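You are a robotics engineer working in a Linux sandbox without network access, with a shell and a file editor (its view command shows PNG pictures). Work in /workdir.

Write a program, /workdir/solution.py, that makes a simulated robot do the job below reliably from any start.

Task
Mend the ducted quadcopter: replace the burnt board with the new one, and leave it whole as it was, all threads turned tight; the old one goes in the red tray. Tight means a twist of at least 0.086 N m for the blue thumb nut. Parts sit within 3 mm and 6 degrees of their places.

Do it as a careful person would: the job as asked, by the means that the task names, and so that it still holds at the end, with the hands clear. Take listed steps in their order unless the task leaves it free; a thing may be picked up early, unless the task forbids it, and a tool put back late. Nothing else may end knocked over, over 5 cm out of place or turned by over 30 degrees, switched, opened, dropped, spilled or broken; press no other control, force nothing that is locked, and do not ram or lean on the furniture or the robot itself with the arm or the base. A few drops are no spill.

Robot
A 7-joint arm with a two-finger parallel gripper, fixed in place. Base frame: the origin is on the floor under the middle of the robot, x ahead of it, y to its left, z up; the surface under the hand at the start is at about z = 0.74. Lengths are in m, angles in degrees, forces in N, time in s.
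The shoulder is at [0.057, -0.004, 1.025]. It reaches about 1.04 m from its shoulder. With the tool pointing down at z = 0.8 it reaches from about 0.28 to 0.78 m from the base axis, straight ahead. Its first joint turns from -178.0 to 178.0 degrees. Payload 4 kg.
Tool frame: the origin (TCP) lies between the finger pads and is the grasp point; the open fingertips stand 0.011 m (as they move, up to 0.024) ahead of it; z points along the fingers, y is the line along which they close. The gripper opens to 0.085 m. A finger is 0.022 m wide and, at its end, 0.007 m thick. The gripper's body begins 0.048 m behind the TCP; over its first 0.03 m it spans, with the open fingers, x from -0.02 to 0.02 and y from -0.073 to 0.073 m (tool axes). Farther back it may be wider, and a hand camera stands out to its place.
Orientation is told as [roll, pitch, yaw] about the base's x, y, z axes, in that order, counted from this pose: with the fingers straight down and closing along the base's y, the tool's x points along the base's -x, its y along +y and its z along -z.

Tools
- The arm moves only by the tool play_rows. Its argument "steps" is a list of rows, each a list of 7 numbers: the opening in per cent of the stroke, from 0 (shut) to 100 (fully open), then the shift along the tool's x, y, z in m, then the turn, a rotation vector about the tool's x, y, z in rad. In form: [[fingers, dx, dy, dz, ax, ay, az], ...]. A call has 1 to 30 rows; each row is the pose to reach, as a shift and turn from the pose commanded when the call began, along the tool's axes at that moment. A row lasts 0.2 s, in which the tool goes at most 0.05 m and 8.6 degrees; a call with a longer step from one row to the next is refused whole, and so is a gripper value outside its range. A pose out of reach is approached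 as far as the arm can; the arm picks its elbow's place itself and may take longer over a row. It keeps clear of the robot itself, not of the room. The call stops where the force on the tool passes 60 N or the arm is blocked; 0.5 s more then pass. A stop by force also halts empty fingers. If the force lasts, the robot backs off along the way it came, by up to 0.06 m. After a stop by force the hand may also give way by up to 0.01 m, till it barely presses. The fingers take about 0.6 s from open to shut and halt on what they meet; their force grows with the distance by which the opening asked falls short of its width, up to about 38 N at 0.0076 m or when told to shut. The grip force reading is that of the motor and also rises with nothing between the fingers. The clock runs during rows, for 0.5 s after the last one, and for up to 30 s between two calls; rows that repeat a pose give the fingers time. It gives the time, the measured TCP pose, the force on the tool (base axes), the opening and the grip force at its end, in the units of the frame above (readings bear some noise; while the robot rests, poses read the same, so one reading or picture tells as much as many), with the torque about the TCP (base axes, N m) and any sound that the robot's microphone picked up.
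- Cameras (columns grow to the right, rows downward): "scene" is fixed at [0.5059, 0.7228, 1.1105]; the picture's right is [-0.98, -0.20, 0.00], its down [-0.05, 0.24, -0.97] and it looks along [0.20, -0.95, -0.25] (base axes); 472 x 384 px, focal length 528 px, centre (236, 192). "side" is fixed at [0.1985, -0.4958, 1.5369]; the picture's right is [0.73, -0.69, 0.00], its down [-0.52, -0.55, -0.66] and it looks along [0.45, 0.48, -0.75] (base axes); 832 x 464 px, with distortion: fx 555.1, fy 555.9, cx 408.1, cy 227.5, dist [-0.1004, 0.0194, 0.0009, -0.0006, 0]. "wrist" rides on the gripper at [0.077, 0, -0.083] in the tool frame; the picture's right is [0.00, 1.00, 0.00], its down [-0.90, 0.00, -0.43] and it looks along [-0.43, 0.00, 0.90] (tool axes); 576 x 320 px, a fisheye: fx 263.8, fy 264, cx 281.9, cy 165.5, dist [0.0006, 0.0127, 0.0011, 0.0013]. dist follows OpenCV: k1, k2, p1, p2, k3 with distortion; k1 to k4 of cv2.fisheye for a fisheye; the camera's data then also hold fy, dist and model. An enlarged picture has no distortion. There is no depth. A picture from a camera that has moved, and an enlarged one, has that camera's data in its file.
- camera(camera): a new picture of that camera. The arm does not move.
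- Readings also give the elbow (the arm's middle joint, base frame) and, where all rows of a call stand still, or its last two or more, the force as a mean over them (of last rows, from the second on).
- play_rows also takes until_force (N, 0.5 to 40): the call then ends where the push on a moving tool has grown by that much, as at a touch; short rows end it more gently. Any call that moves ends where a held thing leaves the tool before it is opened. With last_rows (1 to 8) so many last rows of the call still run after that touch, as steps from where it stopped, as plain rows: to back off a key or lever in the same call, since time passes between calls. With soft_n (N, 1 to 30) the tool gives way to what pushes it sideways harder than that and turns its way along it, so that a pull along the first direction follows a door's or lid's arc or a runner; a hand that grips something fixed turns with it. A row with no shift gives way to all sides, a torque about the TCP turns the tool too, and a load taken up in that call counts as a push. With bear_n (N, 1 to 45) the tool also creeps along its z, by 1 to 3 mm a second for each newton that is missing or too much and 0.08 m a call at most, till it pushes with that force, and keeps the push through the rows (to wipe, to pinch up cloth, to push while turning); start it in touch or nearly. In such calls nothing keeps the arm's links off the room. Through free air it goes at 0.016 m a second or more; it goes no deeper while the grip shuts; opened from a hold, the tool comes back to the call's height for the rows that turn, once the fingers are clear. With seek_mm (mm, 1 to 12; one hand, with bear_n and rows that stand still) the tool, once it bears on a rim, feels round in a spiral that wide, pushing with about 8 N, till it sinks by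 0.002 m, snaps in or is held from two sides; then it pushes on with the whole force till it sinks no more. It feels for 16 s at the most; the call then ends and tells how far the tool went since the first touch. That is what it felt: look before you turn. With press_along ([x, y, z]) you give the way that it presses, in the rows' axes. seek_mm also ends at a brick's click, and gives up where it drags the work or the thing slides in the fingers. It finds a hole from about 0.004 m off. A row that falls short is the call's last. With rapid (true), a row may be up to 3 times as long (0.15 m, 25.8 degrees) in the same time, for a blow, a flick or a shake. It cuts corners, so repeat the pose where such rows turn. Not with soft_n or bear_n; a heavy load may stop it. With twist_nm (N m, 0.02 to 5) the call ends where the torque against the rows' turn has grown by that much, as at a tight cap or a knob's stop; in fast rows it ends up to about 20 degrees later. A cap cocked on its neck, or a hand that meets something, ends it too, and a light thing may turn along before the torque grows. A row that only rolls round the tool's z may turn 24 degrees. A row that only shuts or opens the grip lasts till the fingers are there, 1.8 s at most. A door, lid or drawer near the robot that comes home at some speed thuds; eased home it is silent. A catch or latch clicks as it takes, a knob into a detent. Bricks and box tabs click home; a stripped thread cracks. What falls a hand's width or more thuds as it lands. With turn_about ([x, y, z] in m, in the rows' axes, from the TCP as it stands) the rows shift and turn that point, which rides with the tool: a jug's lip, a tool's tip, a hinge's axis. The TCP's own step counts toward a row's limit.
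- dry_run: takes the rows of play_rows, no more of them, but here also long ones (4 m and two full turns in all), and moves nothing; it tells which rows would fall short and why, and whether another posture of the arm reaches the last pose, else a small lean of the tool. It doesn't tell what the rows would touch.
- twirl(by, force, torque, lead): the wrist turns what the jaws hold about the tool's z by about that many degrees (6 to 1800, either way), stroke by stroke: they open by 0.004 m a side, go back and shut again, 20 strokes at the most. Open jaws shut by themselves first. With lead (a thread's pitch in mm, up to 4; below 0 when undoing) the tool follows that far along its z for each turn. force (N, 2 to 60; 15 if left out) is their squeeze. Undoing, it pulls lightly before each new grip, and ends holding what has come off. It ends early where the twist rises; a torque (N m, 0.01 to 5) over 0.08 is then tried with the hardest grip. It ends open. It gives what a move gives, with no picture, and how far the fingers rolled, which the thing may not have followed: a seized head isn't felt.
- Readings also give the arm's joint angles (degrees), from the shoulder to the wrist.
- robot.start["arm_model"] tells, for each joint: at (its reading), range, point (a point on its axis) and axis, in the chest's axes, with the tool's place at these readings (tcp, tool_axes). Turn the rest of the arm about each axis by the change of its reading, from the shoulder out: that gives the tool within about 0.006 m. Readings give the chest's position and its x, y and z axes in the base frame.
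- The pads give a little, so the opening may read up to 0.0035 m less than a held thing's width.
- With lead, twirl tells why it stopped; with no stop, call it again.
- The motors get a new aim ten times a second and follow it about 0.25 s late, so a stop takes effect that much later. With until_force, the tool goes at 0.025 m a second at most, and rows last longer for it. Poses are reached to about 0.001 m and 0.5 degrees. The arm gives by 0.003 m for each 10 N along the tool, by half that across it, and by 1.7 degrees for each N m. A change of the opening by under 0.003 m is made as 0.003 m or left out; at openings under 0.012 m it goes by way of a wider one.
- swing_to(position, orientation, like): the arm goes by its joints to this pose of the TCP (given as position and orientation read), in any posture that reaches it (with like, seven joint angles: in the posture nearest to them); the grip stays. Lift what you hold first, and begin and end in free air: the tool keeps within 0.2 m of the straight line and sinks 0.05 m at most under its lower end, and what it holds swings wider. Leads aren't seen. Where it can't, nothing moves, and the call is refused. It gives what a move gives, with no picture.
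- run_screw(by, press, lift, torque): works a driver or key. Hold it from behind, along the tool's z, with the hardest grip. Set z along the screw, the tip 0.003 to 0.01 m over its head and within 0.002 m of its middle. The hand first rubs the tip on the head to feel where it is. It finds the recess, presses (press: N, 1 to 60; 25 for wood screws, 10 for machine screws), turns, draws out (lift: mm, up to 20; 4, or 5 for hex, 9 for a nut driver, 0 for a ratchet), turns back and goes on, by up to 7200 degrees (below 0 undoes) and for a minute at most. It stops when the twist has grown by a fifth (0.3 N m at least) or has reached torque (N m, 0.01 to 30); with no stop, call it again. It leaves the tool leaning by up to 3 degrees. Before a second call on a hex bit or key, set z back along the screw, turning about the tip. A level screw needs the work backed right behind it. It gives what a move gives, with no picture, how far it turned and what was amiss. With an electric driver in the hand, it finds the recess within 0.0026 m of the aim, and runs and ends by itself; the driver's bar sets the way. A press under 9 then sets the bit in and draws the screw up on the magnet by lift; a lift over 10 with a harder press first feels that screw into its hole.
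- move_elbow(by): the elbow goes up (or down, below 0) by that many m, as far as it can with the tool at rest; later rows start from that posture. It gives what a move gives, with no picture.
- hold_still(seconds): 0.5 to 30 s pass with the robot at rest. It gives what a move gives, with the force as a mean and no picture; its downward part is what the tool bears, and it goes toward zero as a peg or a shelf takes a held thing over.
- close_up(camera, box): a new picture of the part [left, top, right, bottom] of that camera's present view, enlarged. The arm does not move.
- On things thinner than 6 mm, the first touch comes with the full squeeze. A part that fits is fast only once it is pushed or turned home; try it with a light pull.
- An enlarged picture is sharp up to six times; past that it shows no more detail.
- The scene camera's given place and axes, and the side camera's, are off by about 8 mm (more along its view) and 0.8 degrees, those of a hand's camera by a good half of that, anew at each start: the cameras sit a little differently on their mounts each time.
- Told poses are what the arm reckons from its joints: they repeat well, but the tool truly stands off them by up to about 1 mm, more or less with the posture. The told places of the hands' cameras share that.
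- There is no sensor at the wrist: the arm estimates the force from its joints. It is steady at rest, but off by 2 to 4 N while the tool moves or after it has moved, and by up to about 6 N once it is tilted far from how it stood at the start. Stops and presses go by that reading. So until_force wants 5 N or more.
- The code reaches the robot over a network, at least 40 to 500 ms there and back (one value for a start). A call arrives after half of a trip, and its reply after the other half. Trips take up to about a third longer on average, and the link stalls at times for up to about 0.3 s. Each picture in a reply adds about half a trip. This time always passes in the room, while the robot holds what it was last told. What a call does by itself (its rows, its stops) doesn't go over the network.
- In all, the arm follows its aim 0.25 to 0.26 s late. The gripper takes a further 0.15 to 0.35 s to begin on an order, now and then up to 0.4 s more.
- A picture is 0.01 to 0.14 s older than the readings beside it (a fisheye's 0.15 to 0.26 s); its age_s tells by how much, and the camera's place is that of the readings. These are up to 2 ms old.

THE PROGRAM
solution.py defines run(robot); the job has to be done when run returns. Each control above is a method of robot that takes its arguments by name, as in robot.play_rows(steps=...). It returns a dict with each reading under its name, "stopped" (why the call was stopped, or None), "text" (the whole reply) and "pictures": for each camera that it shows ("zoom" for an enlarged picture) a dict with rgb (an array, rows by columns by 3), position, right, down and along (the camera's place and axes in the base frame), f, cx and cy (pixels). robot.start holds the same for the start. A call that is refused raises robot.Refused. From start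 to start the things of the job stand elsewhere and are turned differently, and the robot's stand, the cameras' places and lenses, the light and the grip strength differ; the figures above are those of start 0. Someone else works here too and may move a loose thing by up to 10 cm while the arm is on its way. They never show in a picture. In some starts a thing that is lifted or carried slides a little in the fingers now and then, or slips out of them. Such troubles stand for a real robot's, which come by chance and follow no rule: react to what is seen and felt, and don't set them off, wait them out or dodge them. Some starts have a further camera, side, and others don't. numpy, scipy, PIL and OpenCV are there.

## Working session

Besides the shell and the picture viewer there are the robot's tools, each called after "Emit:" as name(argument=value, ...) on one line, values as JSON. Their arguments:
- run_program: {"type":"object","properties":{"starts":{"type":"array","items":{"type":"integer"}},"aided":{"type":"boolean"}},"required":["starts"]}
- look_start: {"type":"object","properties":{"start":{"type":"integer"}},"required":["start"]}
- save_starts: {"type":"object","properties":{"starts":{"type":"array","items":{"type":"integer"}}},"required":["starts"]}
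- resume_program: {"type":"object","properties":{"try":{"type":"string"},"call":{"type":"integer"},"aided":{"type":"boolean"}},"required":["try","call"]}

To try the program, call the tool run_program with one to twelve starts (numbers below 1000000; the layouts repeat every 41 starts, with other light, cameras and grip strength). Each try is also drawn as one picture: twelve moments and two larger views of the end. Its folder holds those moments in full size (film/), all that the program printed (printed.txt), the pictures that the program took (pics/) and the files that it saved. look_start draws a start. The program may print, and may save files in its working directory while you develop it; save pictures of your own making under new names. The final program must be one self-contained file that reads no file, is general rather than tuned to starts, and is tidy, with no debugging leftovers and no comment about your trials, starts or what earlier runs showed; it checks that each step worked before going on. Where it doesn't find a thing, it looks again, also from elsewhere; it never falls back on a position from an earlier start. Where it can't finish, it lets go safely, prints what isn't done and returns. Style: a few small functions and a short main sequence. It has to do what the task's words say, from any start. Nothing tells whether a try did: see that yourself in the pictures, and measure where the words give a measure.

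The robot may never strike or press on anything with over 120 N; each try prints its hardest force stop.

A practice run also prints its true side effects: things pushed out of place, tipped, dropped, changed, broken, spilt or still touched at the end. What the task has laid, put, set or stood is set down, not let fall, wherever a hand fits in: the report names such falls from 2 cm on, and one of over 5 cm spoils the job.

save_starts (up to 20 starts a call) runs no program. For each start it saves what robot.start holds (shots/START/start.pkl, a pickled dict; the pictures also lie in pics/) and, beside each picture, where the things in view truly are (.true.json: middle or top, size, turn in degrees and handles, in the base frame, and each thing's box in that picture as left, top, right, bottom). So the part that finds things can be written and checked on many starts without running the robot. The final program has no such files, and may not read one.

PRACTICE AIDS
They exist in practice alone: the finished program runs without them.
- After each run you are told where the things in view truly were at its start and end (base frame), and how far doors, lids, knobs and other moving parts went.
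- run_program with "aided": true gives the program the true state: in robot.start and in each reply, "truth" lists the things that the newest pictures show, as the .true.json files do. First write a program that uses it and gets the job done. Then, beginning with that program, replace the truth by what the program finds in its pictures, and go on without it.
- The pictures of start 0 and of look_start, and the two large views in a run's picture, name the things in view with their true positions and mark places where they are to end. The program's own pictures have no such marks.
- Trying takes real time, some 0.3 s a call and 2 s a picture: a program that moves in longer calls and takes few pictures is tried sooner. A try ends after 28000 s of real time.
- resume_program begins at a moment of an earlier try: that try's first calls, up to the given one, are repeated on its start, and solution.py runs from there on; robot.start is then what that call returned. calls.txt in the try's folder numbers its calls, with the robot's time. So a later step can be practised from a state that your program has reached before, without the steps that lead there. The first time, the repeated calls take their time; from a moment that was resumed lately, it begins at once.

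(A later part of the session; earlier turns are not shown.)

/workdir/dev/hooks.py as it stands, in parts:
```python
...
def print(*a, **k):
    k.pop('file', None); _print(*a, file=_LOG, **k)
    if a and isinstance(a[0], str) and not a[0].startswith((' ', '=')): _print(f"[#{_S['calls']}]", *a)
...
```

Emit:
run_program(starts=[112,113,114,115,116,117,118,119,120,121,122,123])

```text
start 112: the program ran to its end; ended at 719 s after 202 calls; force stops 0; side effects: none; picture: runs/042_start112/film.png
truly, at the start (base frame, m): new board middle [0.64, 0.099, 0.744], turned 8.0 degrees; orange canopy middle [0.613, -0.065, 0.802], turned -90.0 degrees; blue thumb nut middle [0.672, -0.065, 0.797], turned -90.0 degrees; red tray top [0.57, -0.315, 0.743], turned -90.0 degrees; red tray middle [0.57, -0.315, 0.752], turned -90.0 degrees
truly, at the end (base frame, m): new board middle [0.61, -0.066, 0.791], turned -90.0 degrees; orange canopy middle [0.613, -0.065, 0.802], turned -90.0 degrees; blue thumb nut middle [0.672, -0.065, 0.797], turned -110.0 degrees; burnt board middle [0.569, -0.316, 0.748], turned -90.0 degrees; red tray top [0.57, -0.315, 0.743], turned -90.0 degrees; antistatic pad middle [0.56, 0.155, 0.744], turned -90.0 degrees; red tray middle [0.57, -0.315, 0.752], turned -90.0 degrees; leaflet middle [0.869, -0.147, 0.873], turned -95.0 degrees
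The quadcopter is mended.

start 113: the program ran to its end; ended at 718 s after 194 calls; force stops 0; side effects: none; picture: runs/042_start113/film.png
truly, at the start (base frame, m): new board middle [0.61, 0.304, 0.744], turned 46.0 degrees; orange canopy middle [0.713, -0.015, 0.802], turned -90.0 degrees; blue thumb nut middle [0.772, -0.015, 0.797], turned -90.0 degrees; red tray top [0.67, -0.265, 0.743], turned -90.0 degrees; antistatic pad middle [0.66, 0.205, 0.744], turned -90.0 degrees
truly, at the end (base frame, m): new board middle [0.71, -0.015, 0.791], turned -90.0 degrees; orange canopy middle [0.713, -0.015, 0.802], turned -90.0 degrees; blue thumb nut middle [0.772, -0.015, 0.797], turned -130.0 degrees; burnt board middle [0.668, -0.264, 0.748], turned -90.0 degrees; red tray top [0.67, -0.265, 0.743], turned -90.0 degrees; antistatic pad middle [0.66, 0.205, 0.744], turned -90.0 degrees; red tray middle [0.67, -0.265, 0.752], turned -90.0 degrees
The quadcopter is mended.

start 114: the program ran to its end; ended at 656 s after 190 calls; force stops 0; side effects: none; picture: runs/042_start114/film.png
truly, at the start (base frame, m): new board middle [0.748, 0.155, 0.744], turned 127.0 degrees; orange canopy middle [0.713, -0.015, 0.802], turned -90.0 degrees; blue thumb nut middle [0.772, -0.015, 0.797], turned -90.0 degrees; red tray top [0.67, -0.265, 0.743], turned -90.0 degrees; antistatic pad middle [0.66, 0.205, 0.744], turned -90.0 degrees
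truly, at the end (base frame, m): new board middle [0.711, -0.015, 0.791], turned -90.0 degrees; orange canopy middle [0.713, -0.015, 0.802], turned -90.0 degrees; blue thumb nut middle [0.772, -0.015, 0.797], turned -129.0 degrees; burnt board middle [0.668, -0.265, 0.748], turned -90.0 degrees; red tray top [0.67, -0.265, 0.743], turned -90.0 degrees; antistatic pad middle [0.66, 0.205, 0.744], turned -90.0 degrees; red tray middle [0.67, -0.265, 0.752], turned -90.0 degrees
The quadcopter is mended.

start 115: the program ran to its end; ended at 705 s after 196 calls; force stops 0; side effects: none; picture: runs/042_start115/film.png
truly, at the start (base frame, m): new board middle [0.685, 0.167, 0.75], turned 174.0 degrees; orange canopy middle [0.663, 0.035, 0.802], turned -90.0 degrees; blue thumb nut middle [0.722, 0.035, 0.797], turned -90.0 degrees; red tray top [0.62, -0.215, 0.743], turned -90.0 degrees; red tray middle [0.62, -0.215, 0.752], turned -90.0 degrees
truly, at the end (base frame, m): new board middle [0.66, 0.035, 0.791], turned -90.0 degrees; orange canopy middle [0.663, 0.035, 0.802], turned -90.0 degrees; blue thumb nut middle [0.722, 0.035, 0.797], turned -97.0 degrees; burnt board middle [0.619, -0.215, 0.748], turned -90.0 degrees; red tray top [0.62, -0.215, 0.743], turned -90.0 degrees; antistatic pad middle [0.64, 0.181, 0.744], turned -107.0 degrees; red tray middle [0.62, -0.215, 0.752], turned -90.0 degrees
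The quadcopter is mended.

start 116: the program ran to its end; ended at 722 s after 195 calls; force stops 0; side effects: none; picture: runs/042_start116/film.png
truly, at the start (base frame, m): new board middle [0.659, 0.133, 0.744], turned 137.0 degrees; orange canopy middle [0.613, -0.065, 0.802], turned -90.0 degrees; blue thumb nut middle [0.672, -0.065, 0.797], turned -90.0 degrees; red tray top [0.57, -0.315, 0.743], turned -90.0 degrees; red tray middle [0.57, -0.315, 0.752], turned -90.0 degrees; antistatic pad middle [0.56, 0.155, 0.744], turned -90.0 degrees; leaflet middle [0.827, -0.06, 0.873], turned -85.0 degrees
truly, at the end (base frame, m): new board middle [0.61, -0.065, 0.791], turned -90.0 degrees; orange canopy middle [0.614, -0.064, 0.802], turned -90.0 degrees; blue thumb nut middle [0.672, -0.065, 0.797], turned -92.0 degrees; burnt board middle [0.569, -0.314, 0.748], turned -90.0 degrees; red tray top [0.57, -0.315, 0.743], turned -90.0 degrees; antistatic pad middle [0.56, 0.155, 0.744], turned -90.0 degrees; leaflet middle [0.827, -0.06, 0.873], turned -85.0 degrees; red tray middle [0.57, -0.315, 0.752], turned -90.0 degrees
The quadcopter is mended.

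start 117: the program ran to its end; ended at 680 s after 219 calls; force stops 0; side effects: none; picture: runs/042_start117/film.png
truly, at the start (base frame, m): new board middle [0.518, 0.134, 0.744], turned -86.0 degrees; orange canopy middle [0.663, -0.065, 0.802], turned -90.0 degrees; blue thumb nut middle [0.722, -0.065, 0.797], turned -90.0 degrees; red tray top [0.62, -0.315, 0.743], turned -90.0 degrees; antistatic pad middle [0.61, 0.155, 0.744], turned -90.0 degrees
truly, at the end (base frame, m): new board middle [0.661, -0.065, 0.791], turned -90.0 degrees; orange canopy middle [0.664, -0.065, 0.802], turned -90.0 degrees; blue thumb nut middle [0.722, -0.065, 0.797], turned -111.0 degrees; burnt board middle [0.619, -0.317, 0.748], turned -90.0 degrees; red tray top [0.62, -0.315, 0.743], turned -90.0 degrees; antistatic pad middle [0.61, 0.155, 0.744], turned -90.0 degrees; red tray middle [0.62, -0.315, 0.752], turned -90.0 degrees; leaflet middle [0.863, -0.134, 0.873], turned -92.0 degrees
The quadcopter is mended.

start 118: the program ran to its end; ended at 664 s after 192 calls; force stops 0; side effects: none; picture: runs/042_start118/film.png
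truly, at the start (base frame, m): new board middle [0.521, -0.366, 0.744], turned 51.0 degrees; orange canopy middle [0.458, -0.479, 0.802], turned -135.0 degrees; blue thumb nut middle [0.5, -0.521, 0.797], turned -135.0 degrees; red tray top [0.251, -0.626, 0.743], turned -135.0 degrees; antistatic pad middle [0.576, -0.286, 0.744], turned -135.0 degrees
truly, at the end (base frame, m): new board middle [0.456, -0.478, 0.791], turned -135.0 degrees; orange canopy middle [0.458, -0.479, 0.802], turned -135.0 degrees; blue thumb nut middle [0.5, -0.521, 0.797], turned -173.0 degrees; burnt board middle [0.251, -0.626, 0.748], turned -135.0 degrees; red tray top [0.251, -0.626, 0.743], turned -135.0 degrees; antistatic pad middle [0.576, -0.286, 0.744], turned -135.0 degrees; red tray middle [0.251, -0.626, 0.752], turned -135.0 degrees
The quadcopter is mended.

start 119: the program ran to its end; ended at 882 s after 320 calls; force stops 0; side effects: none; picture: runs/042_start119/film.png
truly, at the start (base frame, m): new board middle [0.489, 0.072, 0.744], turned 87.0 degrees; orange canopy middle [0.613, 0.035, 0.802], turned -90.0 degrees; blue thumb nut middle [0.672, 0.035, 0.797], turned -90.0 degrees; red tray top [0.57, -0.215, 0.743], turned -90.0 degrees; antistatic pad middle [0.56, 0.255, 0.744], turned -90.0 degrees
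truly, at the end (base frame, m): new board middle [0.611, 0.035, 0.791], turned -90.0 degrees; orange canopy middle [0.613, 0.035, 0.802], turned -90.0 degrees; blue thumb nut middle [0.672, 0.035, 0.797], turned 28.0 degrees; burnt board middle [0.569, -0.215, 0.748], turned -91.0 degrees; red tray top [0.57, -0.215, 0.743], turned -90.0 degrees; antistatic pad middle [0.56, 0.255, 0.744], turned -90.0 degrees; red tray middle [0.57, -0.215, 0.752], turned -90.0 degrees; leaflet middle [0.845, 0.031, 0.873], turned -92.0 degrees
remove_nut: the part slipped out of the fingers
The quadcopter is mended.

start 120: the program ran to its end; ended at 933 s after 352 calls; force stops 0; side effects: none; picture: runs/042_start120/film.png
truly, at the start (base frame, m): new board middle [0.652, 0.205, 0.744], turned 144.0 degrees; orange canopy middle [0.663, 0.085, 0.802], turned -90.0 degrees; blue thumb nut middle [0.722, 0.085, 0.797], turned -90.0 degrees; red tray top [0.62, -0.165, 0.743], turned -90.0 degrees; red tray middle [0.62, -0.165, 0.752], turned -90.0 degrees
truly, at the end (base frame, m): new board middle [0.66, 0.085, 0.791], turned -90.0 degrees; orange canopy middle [0.663, 0.085, 0.802], turned -90.0 degrees; blue thumb nut middle [0.722, 0.085, 0.797], turned 115.0 degrees; burnt board middle [0.619, -0.165, 0.748], turned -90.0 degrees; red tray top [0.62, -0.165, 0.743], turned -90.0 degrees; red tray middle [0.62, -0.165, 0.752], turned -90.0 degrees; antistatic pad middle [0.61, 0.305, 0.744], turned -90.0 degrees; leaflet middle [0.888, 0.139, 0.873], turned -91.0 degrees
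remove_nut: the part slipped out of the fingers
fit_new_board: the part slipped out of the fingers
tighten_nut: the arm fell short of its goal
The quadcopter is mended.

start 121: the program ran to its end; ended at 665 s after 211 calls; force stops 0; side effects: none; picture: runs/042_start121/film.png
truly, at the start (base frame, m): new board middle [0.747, 0.22, 0.75], turned -150.0 degrees; orange canopy middle [0.663, 0.035, 0.802], turned -90.0 degrees; blue thumb nut middle [0.722, 0.035, 0.797], turned -90.0 degrees; red tray top [0.62, -0.215, 0.743], turned -90.0 degrees; antistatic pad middle [0.69, 0.223, 0.744], turned -126.0 degrees; red tray middle [0.62, -0.215, 0.752], turned -90.0 degrees
truly, at the end (base frame, m): new board middle [0.66, 0.035, 0.791], turned -90.0 degrees; orange canopy middle [0.663, 0.035, 0.802], turned -90.0 degrees; blue thumb nut middle [0.722, 0.035, 0.797], turned -92.0 degrees; burnt board middle [0.62, -0.214, 0.748], turned -90.0 degrees; red tray top [0.62, -0.215, 0.743], turned -90.0 degrees; red tray middle [0.62, -0.215, 0.752], turned -90.0 degrees; antistatic pad middle [0.69, 0.223, 0.744], turned -126.0 degrees
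The quadcopter is mended.

start 122: the program ran to its end; ended at 683 s after 197 calls; force stops 0; side effects: none; picture: runs/042_start122/film.png
truly, at the start (base frame, m): new board middle [0.527, 0.288, 0.751], turned 113.0 degrees; orange canopy middle [0.663, 0.035, 0.802], turned -90.0 degrees; blue thumb nut middle [0.722, 0.035, 0.797], turned -90.0 degrees; red tray top [0.62, -0.215, 0.743], turned -90.0 degrees; red tray middle [0.62, -0.215, 0.752], turned -90.0 degrees
truly, at the end (base frame, m): new board middle [0.66, 0.035, 0.791], turned -90.0 degrees; orange canopy middle [0.663, 0.035, 0.802], turned -90.0 degrees; blue thumb nut middle [0.722, 0.035, 0.797], turned -107.0 degrees; burnt board middle [0.619, -0.215, 0.748], turned -89.0 degrees; red tray top [0.62, -0.215, 0.743], turned -90.0 degrees; antistatic pad middle [0.484, 0.256, 0.744], turned -92.0 degrees; red tray middle [0.62, -0.215, 0.752], turned -90.0 degrees; leaflet middle [0.878, 0.08, 0.873], turned -90.0 degrees
The quadcopter is mended.

start 123: the program ran to its end; ended at 715 s after 200 calls; force stops 0; side effects: none; picture: runs/042_start123/film.png
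truly, at the start (base frame, m): new board middle [0.686, 0.071, 0.744], turned 150.0 degrees; orange canopy middle [0.663, -0.065, 0.802], turned -90.0 degrees; blue thumb nut middle [0.722, -0.065, 0.797], turned -90.0 degrees; red tray top [0.62, -0.315, 0.743], turned -90.0 degrees; antistatic pad middle [0.61, 0.155, 0.744], turned -90.0 degrees
truly, at the end (base frame, m): new board middle [0.66, -0.065, 0.791], turned -90.0 degrees; orange canopy middle [0.664, -0.066, 0.802], turned -90.0 degrees; blue thumb nut middle [0.722, -0.065, 0.797], turned -105.0 degrees; burnt board middle [0.619, -0.316, 0.748], turned -90.0 degrees; red tray top [0.62, -0.315, 0.743], turned -90.0 degrees; antistatic pad middle [0.61, 0.155, 0.744], turned -90.0 degrees; red tray middle [0.62, -0.315, 0.752], turned -90.0 degrees
The quadcopter is mended.
```

```bash
cd /workdir; for s in 112 113 114 115 116 117 118 119 120 121 122 123; do echo "== $s"; grep -n -i twirl runs/042_start$s/calls.txt | tail -4 | cut -c1-260; done; ls runs/042_start120; tail -5 runs/042_start120/calls.txt | cut -c1-300
```

```text
== 112
188:188 575.9 s twirl
189:189 648.3 s twirl
190:190 688.8 s twirl
191:191 700.9 s twirl
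== 113
180:180 568.9 s twirl
181:181 641.3 s twirl
182:182 690.8 s twirl
183:183 702.5 s twirl
== 114
176:176 510.6 s twirl
177:177 582.3 s twirl
178:178 631.4 s twirl
179:179 642.9 s twirl
== 115
182:182 563.1 s twirl
183:183 635.9 s twirl
184:184 676.0 s twirl
185:185 687.7 s twirl
== 116
181:181 579.6 s twirl
182:182 639.1 s twirl
183:183 692.4 s twirl
184:184 704.4 s twirl
== 117
205:205 542.0 s twirl
206:206 614.2 s twirl
207:207 654.2 s twirl
208:208 665.8 s twirl
== 118
178:178 519.5 s twirl
179:179 592.1 s twirl
180:180 640.8 s twirl
181:181 652.3 s twirl
== 119
306:306 743.1 s twirl
307:307 815.1 s twirl
308:308 855.8 s twirl
309:309 867.4 s twirl
== 120
337:337 787.9 s twirl
338:338 860.8 s twirl
339:339 910.0 s twirl
340:340 921.6 s twirl
== 121
197:197 528.8 s twirl
198:198 600.4 s twirl
199:199 640.4 s twirl
200:200 651.8 s twirl
== 122
183:183 543.2 s twirl
184:184 615.2 s twirl
185:185 655.7 s twirl
186:186 667.4 s twirl
== 123
186:186 572.4 s twirl
187:187 645.1 s twirl
188:188 686.1 s twirl
189:189 698.1 s twirl
calls.txt
film
film.png
pics
printed.txt
solution.py
347 926.8 s close_up
348 927.1 s close_up
349 929.1 s play_rows
350 929.9 s play_rows
351 932.5 s play_rows
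```

View /workdir/runs/042_start120/film.png

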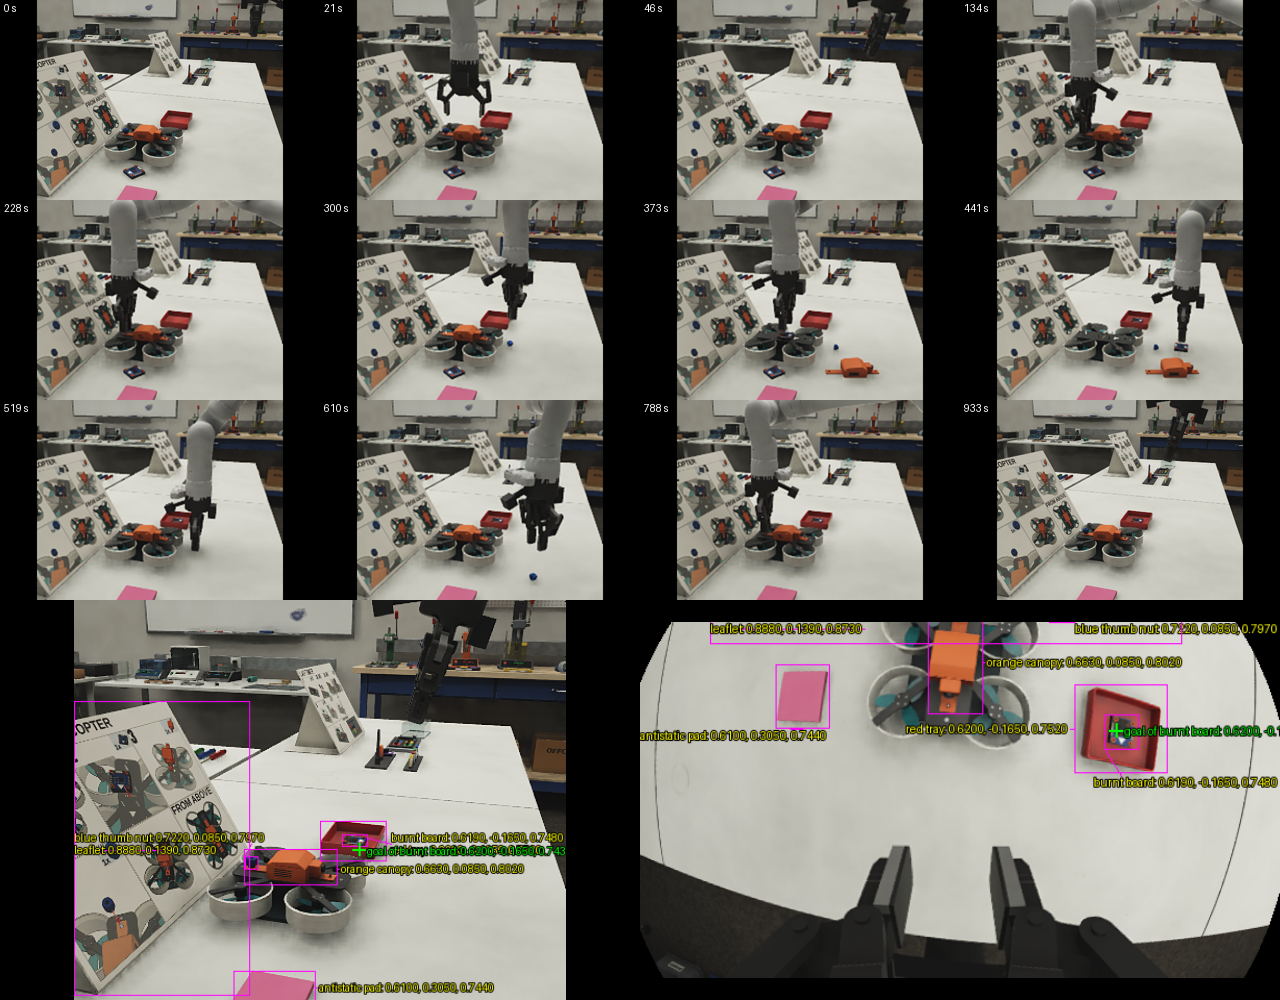

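View /workdir/runs/042_start119/film.png

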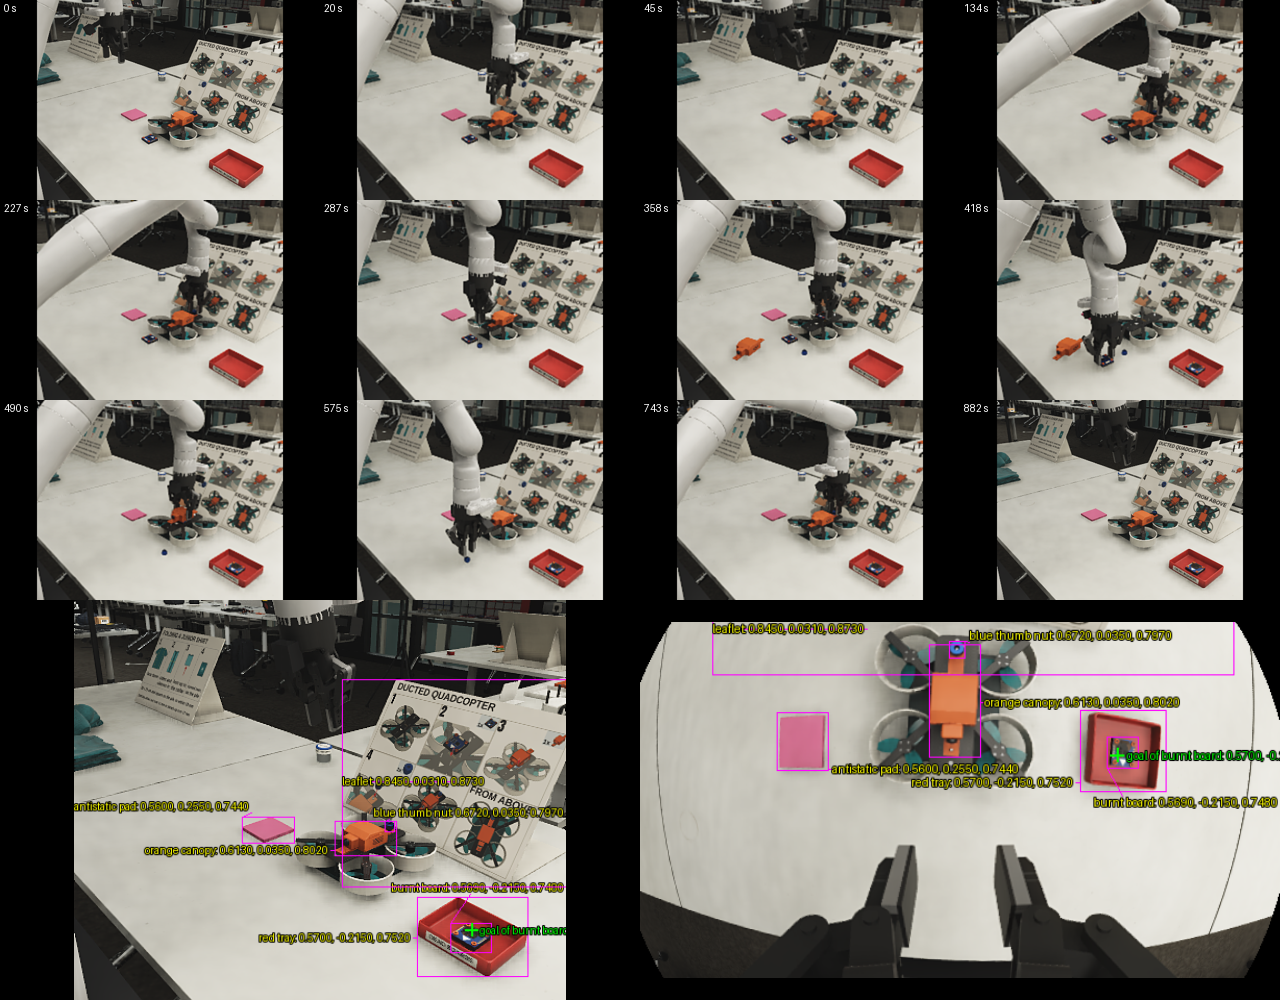

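Emit:
run_program(starts=[124,125,126,127,128,129,130,131,132,133,134,135])

```text
start 124: the program ran to its end; ended at 748 s after 210 calls; force stops 0; side effects: none; picture: runs/043_start124/film.png
truly, at the start (base frame, m): new board middle [0.668, 0.173, 0.744], turned 16.0 degrees; orange canopy middle [0.663, 0.035, 0.802], turned -90.0 degrees; blue thumb nut middle [0.722, 0.035, 0.797], turned -90.0 degrees; red tray top [0.62, -0.215, 0.743], turned -90.0 degrees; red tray middle [0.62, -0.215, 0.752], turned -90.0 degrees
truly, at the end (base frame, m): new board middle [0.66, 0.035, 0.791], turned -90.0 degrees; orange canopy middle [0.663, 0.035, 0.802], turned -90.0 degrees; blue thumb nut middle [0.722, 0.035, 0.797], turned -130.0 degrees; burnt board middle [0.619, -0.214, 0.748], turned -90.0 degrees; red tray top [0.62, -0.215, 0.743], turned -90.0 degrees; antistatic pad middle [0.61, 0.255, 0.744], turned -90.0 degrees; red tray middle [0.62, -0.215, 0.752], turned -90.0 degrees
remove_nut: the part slipped out of the fingers
The quadcopter is mended.

start 125: the program ran to its end; ended at 713 s after 195 calls; force stops 0; side effects: none; picture: runs/043_start125/film.png
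truly, at the start (base frame, m): new board middle [0.604, 0.169, 0.744], turned 60.0 degrees; orange canopy middle [0.663, 0.035, 0.802], turned -90.0 degrees; blue thumb nut middle [0.722, 0.035, 0.797], turned -90.0 degrees; red tray top [0.62, -0.215, 0.743], turned -90.0 degrees; red tray middle [0.62, -0.215, 0.752], turned -90.0 degrees
truly, at the end (base frame, m): new board middle [0.66, 0.035, 0.791], turned -90.0 degrees; orange canopy middle [0.664, 0.035, 0.802], turned -90.0 degrees; blue thumb nut middle [0.722, 0.035, 0.797], turned -88.0 degrees; burnt board middle [0.619, -0.214, 0.748], turned -90.0 degrees; red tray top [0.62, -0.215, 0.743], turned -90.0 degrees; antistatic pad middle [0.61, 0.255, 0.744], turned -90.0 degrees; red tray middle [0.62, -0.215, 0.752], turned -90.0 degrees
The quadcopter is mended.

start 126: the program ran to its end; ended at 761 s after 234 calls; force stops 0; side effects: none; picture: runs/043_start126/film.png
truly, at the start (base frame, m): new board middle [0.649, 0.015, 0.744], turned 149.0 degrees; orange canopy middle [0.613, -0.115, 0.802], turned -90.0 degrees; blue thumb nut middle [0.672, -0.115, 0.797], turned -90.0 degrees; red tray top [0.57, -0.365, 0.743], turned -90.0 degrees; antistatic pad middle [0.56, 0.105, 0.744], turned -90.0 degrees; leaflet middle [0.826, -0.119, 0.873], turned -87.0 degrees; red tray middle [0.57, -0.365, 0.752], turned -90.0 degrees
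truly, at the end (base frame, m): new board middle [0.61, -0.115, 0.791], turned -90.0 degrees; orange canopy middle [0.614, -0.115, 0.802], turned -90.0 degrees; blue thumb nut middle [0.672, -0.115, 0.797], turned -108.0 degrees; burnt board middle [0.57, -0.365, 0.748], turned -90.0 degrees; red tray top [0.57, -0.365, 0.743], turned -90.0 degrees; antistatic pad middle [0.56, 0.105, 0.744], turned -90.0 degrees; leaflet middle [0.826, -0.119, 0.873], turned -87.0 degrees; red tray middle [0.57, -0.365, 0.752], turned -90.0 degrees
remove_canopy: the part slipped out of the fingers
fit_canopy: the part slipped out of the fingers
The quadcopter is mended.

start 127: the program ran to its end; ended at 742 s after 269 calls; force stops 0; side effects: none; picture: runs/043_start127/film.png
truly, at the start (base frame, m): new board middle [0.402, 0.322, 0.744], turned -142.0 degrees; orange canopy middle [0.613, 0.235, 0.802], turned -90.0 degrees; blue thumb nut middle [0.672, 0.235, 0.797], turned -90.0 degrees; red tray top [0.57, -0.015, 0.743], turned -90.0 degrees; red tray middle [0.57, -0.015, 0.752], turned -90.0 degrees; leaflet middle [0.892, 0.222, 0.873], turned -83.0 degrees
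truly, at the end (base frame, m): new board middle [0.611, 0.235, 0.791], turned -90.0 degrees; orange canopy middle [0.613, 0.235, 0.802], turned -90.0 degrees; blue thumb nut middle [0.672, 0.235, 0.797], turned 162.0 degrees; burnt board middle [0.57, -0.016, 0.748], turned -179.0 degrees; red tray top [0.57, -0.015, 0.743], turned -90.0 degrees; red tray middle [0.57, -0.015, 0.752], turned -90.0 degrees; antistatic pad middle [0.56, 0.455, 0.744], turned -90.0 degrees
remove_nut: the part slipped out of the fingers
remove_old_board: the part slipped out of the fingers
fit_new_board: the part slipped out of the fingers
The quadcopter is mended.

start 128: the program ran to its end; ended at 675 s after 204 calls; force stops 0; side effects: none; picture: runs/043_start128/film.png
truly, at the start (base frame, m): new board middle [0.727, 0.192, 0.744], turned 152.0 degrees; orange canopy middle [0.663, -0.015, 0.802], turned -90.0 degrees; blue thumb nut middle [0.722, -0.015, 0.797], turned -90.0 degrees; red tray top [0.62, -0.265, 0.743], turned -90.0 degrees
truly, at the end (base frame, m): new board middle [0.66, -0.015, 0.791], turned -90.0 degrees; orange canopy middle [0.663, -0.015, 0.802], turned -90.0 degrees; blue thumb nut middle [0.722, -0.015, 0.797], turned -111.0 degrees; burnt board middle [0.62, -0.266, 0.748], turned -91.0 degrees; red tray top [0.62, -0.265, 0.743], turned -90.0 degrees; antistatic pad middle [0.61, 0.205, 0.744], turned -90.0 degrees; red tray middle [0.62, -0.265, 0.752], turned -90.0 degrees
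The quadcopter is mended.

start 129: the program ran to its end; ended at 684 s after 203 calls; force stops 0; side effects: none; picture: runs/043_start129/film.png
truly, at the start (base frame, m): new board middle [0.728, -0.05, 0.744], turned 176.0 degrees; orange canopy middle [0.613, 0.035, 0.802], turned -90.0 degrees; blue thumb nut middle [0.672, 0.035, 0.797], turned -90.0 degrees; red tray top [0.57, -0.215, 0.743], turned -90.0 degrees; red tray middle [0.57, -0.215, 0.752], turned -90.0 degrees
truly, at the end (base frame, m): new board middle [0.61, 0.035, 0.791], turned -90.0 degrees; orange canopy middle [0.613, 0.035, 0.802], turned -90.0 degrees; blue thumb nut middle [0.672, 0.035, 0.797], turned 120.0 degrees; burnt board middle [0.57, -0.215, 0.748], turned -90.0 degrees; red tray top [0.57, -0.215, 0.743], turned -90.0 degrees; antistatic pad middle [0.56, 0.255, 0.744], turned -90.0 degrees; red tray middle [0.57, -0.215, 0.752], turned -90.0 degrees; leaflet middle [0.893, -0.005, 0.873], turned -91.0 degrees
The quadcopter is mended.

start 130: the program ran to its end; ended at 639 s after 195 calls; force stops 0; side effects: none; picture: runs/043_start130/film.png
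truly, at the start (base frame, m): new board middle [0.604, 0.156, 0.744], turned -174.0 degrees; orange canopy middle [0.613, 0.035, 0.802], turned -90.0 degrees; blue thumb nut middle [0.672, 0.035, 0.797], turned -90.0 degrees; red tray top [0.57, -0.215, 0.743], turned -90.0 degrees; antistatic pad middle [0.56, 0.255, 0.744], turned -90.0 degrees; leaflet middle [0.84, 0.049, 0.873], turned -96.0 degrees; red tray middle [0.57, -0.215, 0.752], turned -90.0 degrees
truly, at the end (base frame, m): new board middle [0.611, 0.036, 0.791], turned -90.0 degrees; orange canopy middle [0.613, 0.035, 0.802], turned -91.0 degrees; blue thumb nut middle [0.672, 0.035, 0.797], turned 120.0 degrees; burnt board middle [0.57, -0.216, 0.748], turned -90.0 degrees; red tray top [0.57, -0.215, 0.743], turned -90.0 degrees; antistatic pad middle [0.56, 0.255, 0.744], turned -90.0 degrees; red tray middle [0.57, -0.215, 0.752], turned -90.0 degrees; leaflet middle [0.84, 0.049, 0.873], turned -96.0 degrees
The quadcopter is mended.

start 131: the program ran to its end; ended at 678 s after 192 calls; force stops 0; side effects: none; picture: runs/043_start131/film.png
truly, at the start (base frame, m): new board middle [0.675, 0.066, 0.744], turned 148.0 degrees; orange canopy middle [0.713, -0.065, 0.802], turned -90.0 degrees; blue thumb nut middle [0.772, -0.065, 0.797], turned -90.0 degrees; red tray top [0.67, -0.315, 0.743], turned -90.0 degrees; red tray middle [0.67, -0.315, 0.752], turned -90.0 degrees
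truly, at the end (base frame, m): new board middle [0.71, -0.065, 0.791], turned -90.0 degrees; orange canopy middle [0.714, -0.065, 0.802], turned -90.0 degrees; blue thumb nut middle [0.772, -0.065, 0.797], turned -156.0 degrees; burnt board middle [0.669, -0.315, 0.748], turned -90.0 degrees; red tray top [0.67, -0.315, 0.743], turned -90.0 degrees; antistatic pad middle [0.66, 0.155, 0.744], turned -90.0 degrees; red tray middle [0.67, -0.315, 0.752], turned -90.0 degrees
The quadcopter is mended.

start 132: the program ran to its end; ended at 882 s after 276 calls; force stops 0; side effects: none; picture: runs/043_start132/film.png
truly, at the start (base frame, m): new board middle [0.572, 0.017, 0.75], turned -155.0 degrees; orange canopy middle [0.663, -0.115, 0.802], turned -90.0 degrees; blue thumb nut middle [0.722, -0.115, 0.797], turned -90.0 degrees; red tray top [0.62, -0.365, 0.743], turned -90.0 degrees; antistatic pad middle [0.599, 0.063, 0.744], turned -104.0 degrees; red tray middle [0.62, -0.365, 0.752], turned -90.0 degrees
truly, at the end (base frame, m): new board middle [0.66, -0.115, 0.791], turned -90.0 degrees; orange canopy middle [0.664, -0.115, 0.802], turned -90.0 degrees; blue thumb nut middle [0.722, -0.115, 0.797], turned -153.0 degrees; burnt board middle [0.619, -0.364, 0.748], turned -90.0 degrees; red tray top [0.62, -0.365, 0.743], turned -90.0 degrees; antistatic pad middle [0.599, 0.063, 0.744], turned -104.0 degrees; red tray middle [0.62, -0.365, 0.752], turned -90.0 degrees
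tighten_nut: the part slipped out of the fingers
tighten_nut: the nut does not go into its place
The quadcopter is mended.

start 133: the program ran to its end; ended at 681 s after 194 calls; force stops 0; side effects: none; picture: runs/043_start133/film.png
truly, at the start (base frame, m): new board middle [0.576, 0.322, 0.744], turned 8.0 degrees; orange canopy middle [0.713, 0.085, 0.802], turned -90.0 degrees; blue thumb nut middle [0.772, 0.085, 0.797], turned -90.0 degrees; red tray top [0.67, -0.165, 0.743], turned -90.0 degrees; red tray middle [0.67, -0.165, 0.752], turned -90.0 degrees; antistatic pad middle [0.66, 0.305, 0.744], turned -90.0 degrees
truly, at the end (base frame, m): new board middle [0.71, 0.085, 0.791], turned -90.0 degrees; orange canopy middle [0.713, 0.085, 0.802], turned -90.0 degrees; blue thumb nut middle [0.772, 0.085, 0.797], turned -130.0 degrees; burnt board middle [0.669, -0.165, 0.748], turned -90.0 degrees; red tray top [0.67, -0.165, 0.743], turned -90.0 degrees; red tray middle [0.67, -0.165, 0.752], turned -90.0 degrees; antistatic pad middle [0.66, 0.305, 0.744], turned -90.0 degrees
The quadcopter is mended.

start 134: the program ran to its end; ended at 686 s after 194 calls; force stops 0; side effects: none; picture: runs/043_start134/film.png
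truly, at the start (base frame, m): new board middle [0.771, 0.08, 0.744], turned 130.0 degrees; orange canopy middle [0.663, -0.065, 0.802], turned -90.0 degrees; blue thumb nut middle [0.722, -0.065, 0.797], turned -90.0 degrees; red tray top [0.62, -0.315, 0.743], turned -90.0 degrees; red tray middle [0.62, -0.315, 0.752], turned -90.0 degrees
truly, at the end (base frame, m): new board middle [0.66, -0.065, 0.791], turned -90.0 degrees; orange canopy middle [0.664, -0.065, 0.802], turned -90.0 degrees; blue thumb nut middle [0.722, -0.065, 0.797], turned -106.0 degrees; burnt board middle [0.619, -0.316, 0.748], turned -90.0 degrees; red tray top [0.62, -0.315, 0.743], turned -90.0 degrees; antistatic pad middle [0.61, 0.155, 0.744], turned -90.0 degrees; red tray middle [0.62, -0.315, 0.752], turned -90.0 degrees
The quadcopter is mended.

start 135: the program ran to its end; ended at 716 s after 213 calls; force stops 0; side effects: none; picture: runs/043_start135/film.png
truly, at the start (base frame, m): new board middle [0.566, -0.092, 0.744], turned 78.0 degrees; orange canopy middle [0.713, -0.065, 0.802], turned -90.0 degrees; blue thumb nut middle [0.772, -0.065, 0.797], turned -90.0 degrees; red tray top [0.67, -0.315, 0.743], turned -90.0 degrees
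truly, at the end (base frame, m): new board middle [0.711, -0.065, 0.791], turned -90.0 degrees; orange canopy middle [0.713, -0.065, 0.802], turned -90.0 degrees; blue thumb nut middle [0.772, -0.065, 0.797], turned -148.0 degrees; burnt board middle [0.67, -0.315, 0.748], turned -90.0 degrees; red tray top [0.67, -0.315, 0.743], turned -90.0 degrees; antistatic pad middle [0.66, 0.155, 0.744], turned -90.0 degrees; red tray middle [0.67, -0.315, 0.752], turned -90.0 degrees
The quadcopter is mended.
```

```bash
cd /workdir; cat > dev/tw.py <<'E'
import sys,glob
for d in sorted(glob.glob(f'/workdir/runs/{sys.argv[1]}_start*')):
    rows=[l.split() for l in open(d+'/calls.txt') if l[0].isdigit()]
    out=[f'{r[0]}:{float(r[1])-float(p[1]):.0f}s' for p,r in zip(rows,rows[1:]) if r[3]=='twirl']
    print(d.split('/')[-1],' '.join(out))
E
python3 dev/tw.py 043; head -5 runs/043_start132/calls.txt; cat runs/043_start132/printed.txt
```

```text
043_start124 35:76s 45:76s 55:42s 196:62s 197:72s 198:49s 199:12s
043_start125 32:77s 42:76s 52:42s 181:62s 182:72s 183:40s 184:12s
043_start126 33:67s 43:76s 53:57s 220:63s 221:73s 222:41s 223:12s
043_start127 58:68s 68:76s 78:42s 255:62s 256:72s 257:49s 258:12s
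043_start128 36:75s 46:76s 56:41s 191:62s 192:72s 193:48s 194:12s
043_start129 32:76s 42:76s 52:26s 189:63s 190:72s 191:41s 192:12s
043_start130 33:68s 43:76s 53:42s 181:62s 182:60s 183:54s 184:12s
043_start131 33:76s 42:75s 51:41s 178:62s 179:72s 180:48s 181:12s
043_start132 33:67s 42:76s 51:57s 262:63s 263:72s 264:41s 265:12s
043_start133 36:76s 46:76s 55:41s 180:62s 181:72s 182:52s 183:12s
043_start134 33:75s 43:75s 53:41s 180:63s 181:72s 182:41s 183:12s
043_start135 37:66s 46:75s 55:57s 199:62s 200:72s 201:48s 202:12s
1 8.9 s swing_to
2 10.0 s play_rows
3 10.4 s camera
4 11.1 s close_up
5 12.0 s close_up
tighten_nut: the part slipped out of the fingers
tighten_nut: the nut does not go into its place
The quadcopter is mended.
```

Emit:
run_program(starts=[136,137,138,139,140,141,142,143,144,145,146,147])

```text
start 136: the program ran to its end; ended at 799 s after 235 calls; force stops 0; side effects: none; picture: runs/044_start136/film.png
truly, at the start (base frame, m): new board middle [0.459, 0.029, 0.744], turned 175.0 degrees; orange canopy middle [0.663, -0.065, 0.802], turned -90.0 degrees; blue thumb nut middle [0.722, -0.065, 0.797], turned -90.0 degrees; red tray top [0.62, -0.315, 0.743], turned -90.0 degrees; antistatic pad middle [0.61, 0.155, 0.744], turned -90.0 degrees
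truly, at the end (base frame, m): new board middle [0.661, -0.065, 0.791], turned -90.0 degrees; orange canopy middle [0.664, -0.065, 0.802], turned -90.0 degrees; blue thumb nut middle [0.722, -0.065, 0.797], turned -107.0 degrees; burnt board middle [0.619, -0.315, 0.748], turned -90.0 degrees; red tray top [0.62, -0.315, 0.743], turned -90.0 degrees; antistatic pad middle [0.61, 0.155, 0.744], turned -90.0 degrees; red tray middle [0.62, -0.315, 0.752], turned -90.0 degrees
fit_new_board: the part slipped out of the fingers
The quadcopter is mended.

start 137: the program ran to its end; ended at 726 s after 261 calls; force stops 0; side effects: none; picture: runs/044_start137/film.png
truly, at the start (base frame, m): new board middle [0.748, 0.243, 0.744], turned 121.0 degrees; orange canopy middle [0.663, 0.085, 0.802], turned -90.0 degrees; blue thumb nut middle [0.722, 0.085, 0.797], turned -90.0 degrees; red tray top [0.62, -0.165, 0.743], turned -90.0 degrees; red tray middle [0.62, -0.165, 0.752], turned -90.0 degrees
truly, at the end (base frame, m): new board middle [0.661, 0.085, 0.791], turned -90.0 degrees; orange canopy middle [0.663, 0.085, 0.802], turned -90.0 degrees; blue thumb nut middle [0.722, 0.085, 0.797], turned 102.0 degrees; burnt board middle [0.619, -0.165, 0.748], turned -90.0 degrees; red tray top [0.62, -0.165, 0.743], turned -90.0 degrees; red tray middle [0.62, -0.165, 0.752], turned -90.0 degrees; antistatic pad middle [0.61, 0.305, 0.744], turned -90.0 degrees
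fit_canopy: the canopy does not go into its place
The quadcopter is mended.

start 138: the program ran to its end; ended at 730 s after 196 calls; force stops 0; side effects: none; picture: runs/044_start138/film.png
truly, at the start (base frame, m): new board middle [0.564, 0.119, 0.744], turned 89.0 degrees; orange canopy middle [0.663, -0.015, 0.802], turned -90.0 degrees; blue thumb nut middle [0.722, -0.015, 0.797], turned -90.0 degrees; red tray top [0.62, -0.265, 0.743], turned -90.0 degrees; red tray middle [0.62, -0.265, 0.752], turned -90.0 degrees
truly, at the end (base frame, m): new board middle [0.66, -0.015, 0.791], turned -90.0 degrees; orange canopy middle [0.663, -0.016, 0.802], turned -90.0 degrees; blue thumb nut middle [0.722, -0.015, 0.797], turned -119.0 degrees; burnt board middle [0.62, -0.264, 0.748], turned -90.0 degrees; red tray top [0.62, -0.265, 0.743], turned -90.0 degrees; antistatic pad middle [0.61, 0.205, 0.744], turned -90.0 degrees; red tray middle [0.62, -0.265, 0.752], turned -90.0 degrees; leaflet middle [0.861, -0.001, 0.873], turned -85.0 degrees
The quadcopter is mended.

start 139: the program ran to its end; ended at 720 s after 231 calls; force stops 0; side effects: none; picture: runs/044_start139/film.png
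truly, at the start (base frame, m): new board middle [0.685, -0.039, 0.744], turned 85.0 degrees; orange canopy middle [0.713, 0.085, 0.802], turned -90.0 degrees; blue thumb nut middle [0.772, 0.085, 0.797], turned -90.0 degrees; red tray top [0.67, -0.165, 0.743], turned -90.0 degrees; red tray middle [0.67, -0.165, 0.752], turned -90.0 degrees
truly, at the end (base frame, m): new board middle [0.71, 0.085, 0.791], turned -90.0 degrees; orange canopy middle [0.714, 0.084, 0.802], turned -90.0 degrees; blue thumb nut middle [0.772, 0.085, 0.797], turned -108.0 degrees; burnt board middle [0.669, -0.164, 0.748], turned -89.0 degrees; red tray top [0.67, -0.165, 0.743], turned -90.0 degrees; red tray middle [0.67, -0.165, 0.752], turned -90.0 degrees; antistatic pad middle [0.66, 0.305, 0.744], turned -90.0 degrees
fit_canopy: the canopy does not go into its place
The quadcopter is mended.

start 140: the program ran to its end; ended at 747 s after 218 calls; force stops 0; side effects: none; picture: runs/044_start140/film.png
truly, at the start (base frame, m): new board middle [0.678, 0.065, 0.744], turned 44.0 degrees; orange canopy middle [0.663, -0.065, 0.802], turned -90.0 degrees; blue thumb nut middle [0.722, -0.065, 0.797], turned -90.0 degrees; red tray top [0.62, -0.315, 0.743], turned -90.0 degrees; antistatic pad middle [0.61, 0.155, 0.744], turned -90.0 degrees
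truly, at the end (base frame, m): new board middle [0.66, -0.065, 0.791], turned -90.0 degrees; orange canopy middle [0.664, -0.065, 0.802], turned -90.0 degrees; blue thumb nut middle [0.722, -0.065, 0.797], turned -106.0 degrees; burnt board middle [0.62, -0.315, 0.748], turned -90.0 degrees; red tray top [0.62, -0.315, 0.743], turned -90.0 degrees; antistatic pad middle [0.61, 0.155, 0.744], turned -90.0 degrees; red tray middle [0.62, -0.315, 0.752], turned -90.0 degrees; leaflet middle [0.894, -0.065, 0.873], turned -77.0 degrees
fit_new_board: the part slipped out of the fingers
The quadcopter is mended.

start 141: the program ran to its end; ended at 697 s after 198 calls; force stops 0; side effects: none; picture: runs/044_start141/film.png
truly, at the start (base frame, m): new board middle [0.717, 0.107, 0.751], turned -128.0 degrees; orange canopy middle [0.663, -0.065, 0.802], turned -90.0 degrees; blue thumb nut middle [0.722, -0.065, 0.797], turned -90.0 degrees; red tray top [0.62, -0.315, 0.743], turned -90.0 degrees; antistatic pad middle [0.675, 0.125, 0.744], turned -88.0 degrees
truly, at the end (base frame, m): new board middle [0.66, -0.066, 0.791], turned -90.0 degrees; orange canopy middle [0.663, -0.065, 0.802], turned -90.0 degrees; blue thumb nut middle [0.722, -0.065, 0.797], turned -108.0 degrees; burnt board middle [0.618, -0.315, 0.748], turned -90.0 degrees; red tray top [0.62, -0.315, 0.743], turned -90.0 degrees; antistatic pad middle [0.675, 0.125, 0.744], turned -88.0 degrees; red tray middle [0.62, -0.315, 0.752], turned -90.0 degrees
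The quadcopter is mended.

start 142: the program ran to its end; ended at 703 s after 209 calls; force stops 0; side effects: none; picture: runs/044_start142/film.png
truly, at the start (base frame, m): new board middle [0.459, 0.153, 0.75], turned -37.0 degrees; orange canopy middle [0.613, 0.035, 0.802], turned -90.0 degrees; blue thumb nut middle [0.672, 0.035, 0.797], turned -90.0 degrees; red tray top [0.57, -0.215, 0.743], turned -90.0 degrees; red tray middle [0.57, -0.215, 0.752], turned -90.0 degrees
truly, at the end (base frame, m): new board middle [0.611, 0.035, 0.791], turned -90.0 degrees; orange canopy middle [0.613, 0.036, 0.802], turned -90.0 degrees; blue thumb nut middle [0.672, 0.035, 0.797], turned 117.0 degrees; burnt board middle [0.57, -0.215, 0.748], turned -179.0 degrees; red tray top [0.57, -0.215, 0.743], turned -90.0 degrees; antistatic pad middle [0.505, 0.17, 0.744], turned -52.0 degrees; red tray middle [0.57, -0.215, 0.752], turned -90.0 degrees; leaflet middle [0.856, -0.028, 0.873], turned -103.0 degrees
remove_old_board: the part slipped out of the fingers
The quadcopter is mended.

start 143: the program ran to its end; ended at 693 s after 201 calls; force stops 0; side effects: none; picture: runs/044_start143/film.png
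truly, at the start (base frame, m): new board middle [0.358, -0.573, 0.744], turned 134.0 degrees; orange canopy middle [0.235, -0.613, 0.802], turned -180.0 degrees; blue thumb nut middle [0.235, -0.672, 0.797], turned -180.0 degrees; red tray top [-0.015, -0.57, 0.743], turned -180.0 degrees; antistatic pad middle [0.455, -0.56, 0.744], turned -180.0 degrees
truly, at the end (base frame, m): new board middle [0.235, -0.61, 0.791], turned -180.0 degrees; orange canopy middle [0.236, -0.613, 0.802], turned -180.0 degrees; blue thumb nut middle [0.235, -0.672, 0.797], turned 164.0 degrees; burnt board middle [-0.015, -0.569, 0.748], turned 179.0 degrees; red tray top [-0.015, -0.57, 0.743], turned 180.0 degrees; red tray middle [-0.015, -0.57, 0.752], turned 180.0 degrees; antistatic pad middle [0.455, -0.56, 0.744], turned -180.0 degrees
The quadcopter is mended.

start 144: the program ran to its end; ended at 658 s after 195 calls; force stops 0; side effects: none; picture: runs/044_start144/film.png
truly, at the start (base frame, m): new board middle [0.657, 0.148, 0.744], turned 35.0 degrees; orange canopy middle [0.663, -0.015, 0.802], turned -90.0 degrees; blue thumb nut middle [0.722, -0.015, 0.797], turned -90.0 degrees; red tray top [0.62, -0.265, 0.743], turned -90.0 degrees; red tray middle [0.62, -0.265, 0.752], turned -90.0 degrees
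truly, at the end (base frame, m): new board middle [0.661, -0.015, 0.791], turned -90.0 degrees; orange canopy middle [0.663, -0.015, 0.802], turned -90.0 degrees; blue thumb nut middle [0.722, -0.015, 0.797], turned -105.0 degrees; burnt board middle [0.62, -0.265, 0.748], turned -90.0 degrees; red tray top [0.62, -0.265, 0.743], turned -90.0 degrees; antistatic pad middle [0.61, 0.205, 0.744], turned -90.0 degrees; red tray middle [0.62, -0.265, 0.752], turned -90.0 degrees
The quadcopter is mended.

start 145: the program ran to its end; ended at 647 s after 192 calls; force stops 0; side effects: none; picture: runs/044_start145/film.png
truly, at the start (base frame, m): new board middle [0.746, 0.142, 0.744], turned -115.0 degrees; orange canopy middle [0.663, -0.015, 0.802], turned -90.0 degrees; blue thumb nut middle [0.722, -0.015, 0.797], turned -90.0 degrees; red tray top [0.62, -0.265, 0.743], turned -90.0 degrees; red tray middle [0.62, -0.265, 0.752], turned -90.0 degrees
truly, at the end (base frame, m): new board middle [0.66, -0.015, 0.791], turned -90.0 degrees; orange canopy middle [0.663, -0.015, 0.802], turned -90.0 degrees; blue thumb nut middle [0.722, -0.015, 0.797], turned -110.0 degrees; burnt board middle [0.62, -0.265, 0.748], turned -90.0 degrees; red tray top [0.62, -0.265, 0.743], turned -90.0 degrees; antistatic pad middle [0.61, 0.205, 0.744], turned -90.0 degrees; red tray middle [0.62, -0.265, 0.752], turned -90.0 degrees
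The quadcopter is mended.

start 146: the program ran to its end; ended at 670 s after 193 calls; force stops 0; side effects: none; picture: runs/044_start146/film.png
truly, at the start (base frame, m): new board middle [0.717, 0.115, 0.744], turned 82.0 degrees; orange canopy middle [0.713, -0.015, 0.802], turned -90.0 degrees; blue thumb nut middle [0.772, -0.015, 0.797], turned -90.0 degrees; red tray top [0.67, -0.265, 0.743], turned -90.0 degrees
truly, at the end (base frame, m): new board middle [0.711, -0.015, 0.791], turned -90.0 degrees; orange canopy middle [0.713, -0.015, 0.802], turned -90.0 degrees; blue thumb nut middle [0.772, -0.015, 0.797], turned -128.0 degrees; burnt board middle [0.668, -0.266, 0.748], turned -90.0 degrees; red tray top [0.67, -0.265, 0.743], turned -90.0 degrees; antistatic pad middle [0.66, 0.205, 0.744], turned -90.0 degrees; red tray middle [0.67, -0.265, 0.752], turned -90.0 degrees
The quadcopter is mended.

start 147: the program ran to its end; ended at 758 s after 227 calls; force stops 0; side effects: none; picture: runs/044_start147/film.png
truly, at the start (base frame, m): new board middle [0.751, 0.124, 0.744], turned -32.0 degrees; orange canopy middle [0.713, -0.015, 0.802], turned -90.0 degrees; blue thumb nut middle [0.772, -0.015, 0.797], turned -90.0 degrees; red tray top [0.67, -0.265, 0.743], turned -90.0 degrees; antistatic pad middle [0.66, 0.205, 0.744], turned -90.0 degrees; red tray middle [0.67, -0.265, 0.752], turned -90.0 degrees
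truly, at the end (base frame, m): new board middle [0.71, -0.015, 0.791], turned -90.0 degrees; orange canopy middle [0.713, -0.015, 0.802], turned -90.0 degrees; blue thumb nut middle [0.772, -0.015, 0.797], turned -128.0 degrees; burnt board middle [0.668, -0.265, 0.748], turned 180.0 degrees; red tray top [0.67, -0.265, 0.743], turned -90.0 degrees; antistatic pad middle [0.66, 0.205, 0.744], turned -90.0 degrees; red tray middle [0.67, -0.265, 0.752], turned -90.0 degrees
remove_old_board: the part slipped out of the fingers
remove_old_board: the part slipped out of the fingers
The quadcopter is mended.
```

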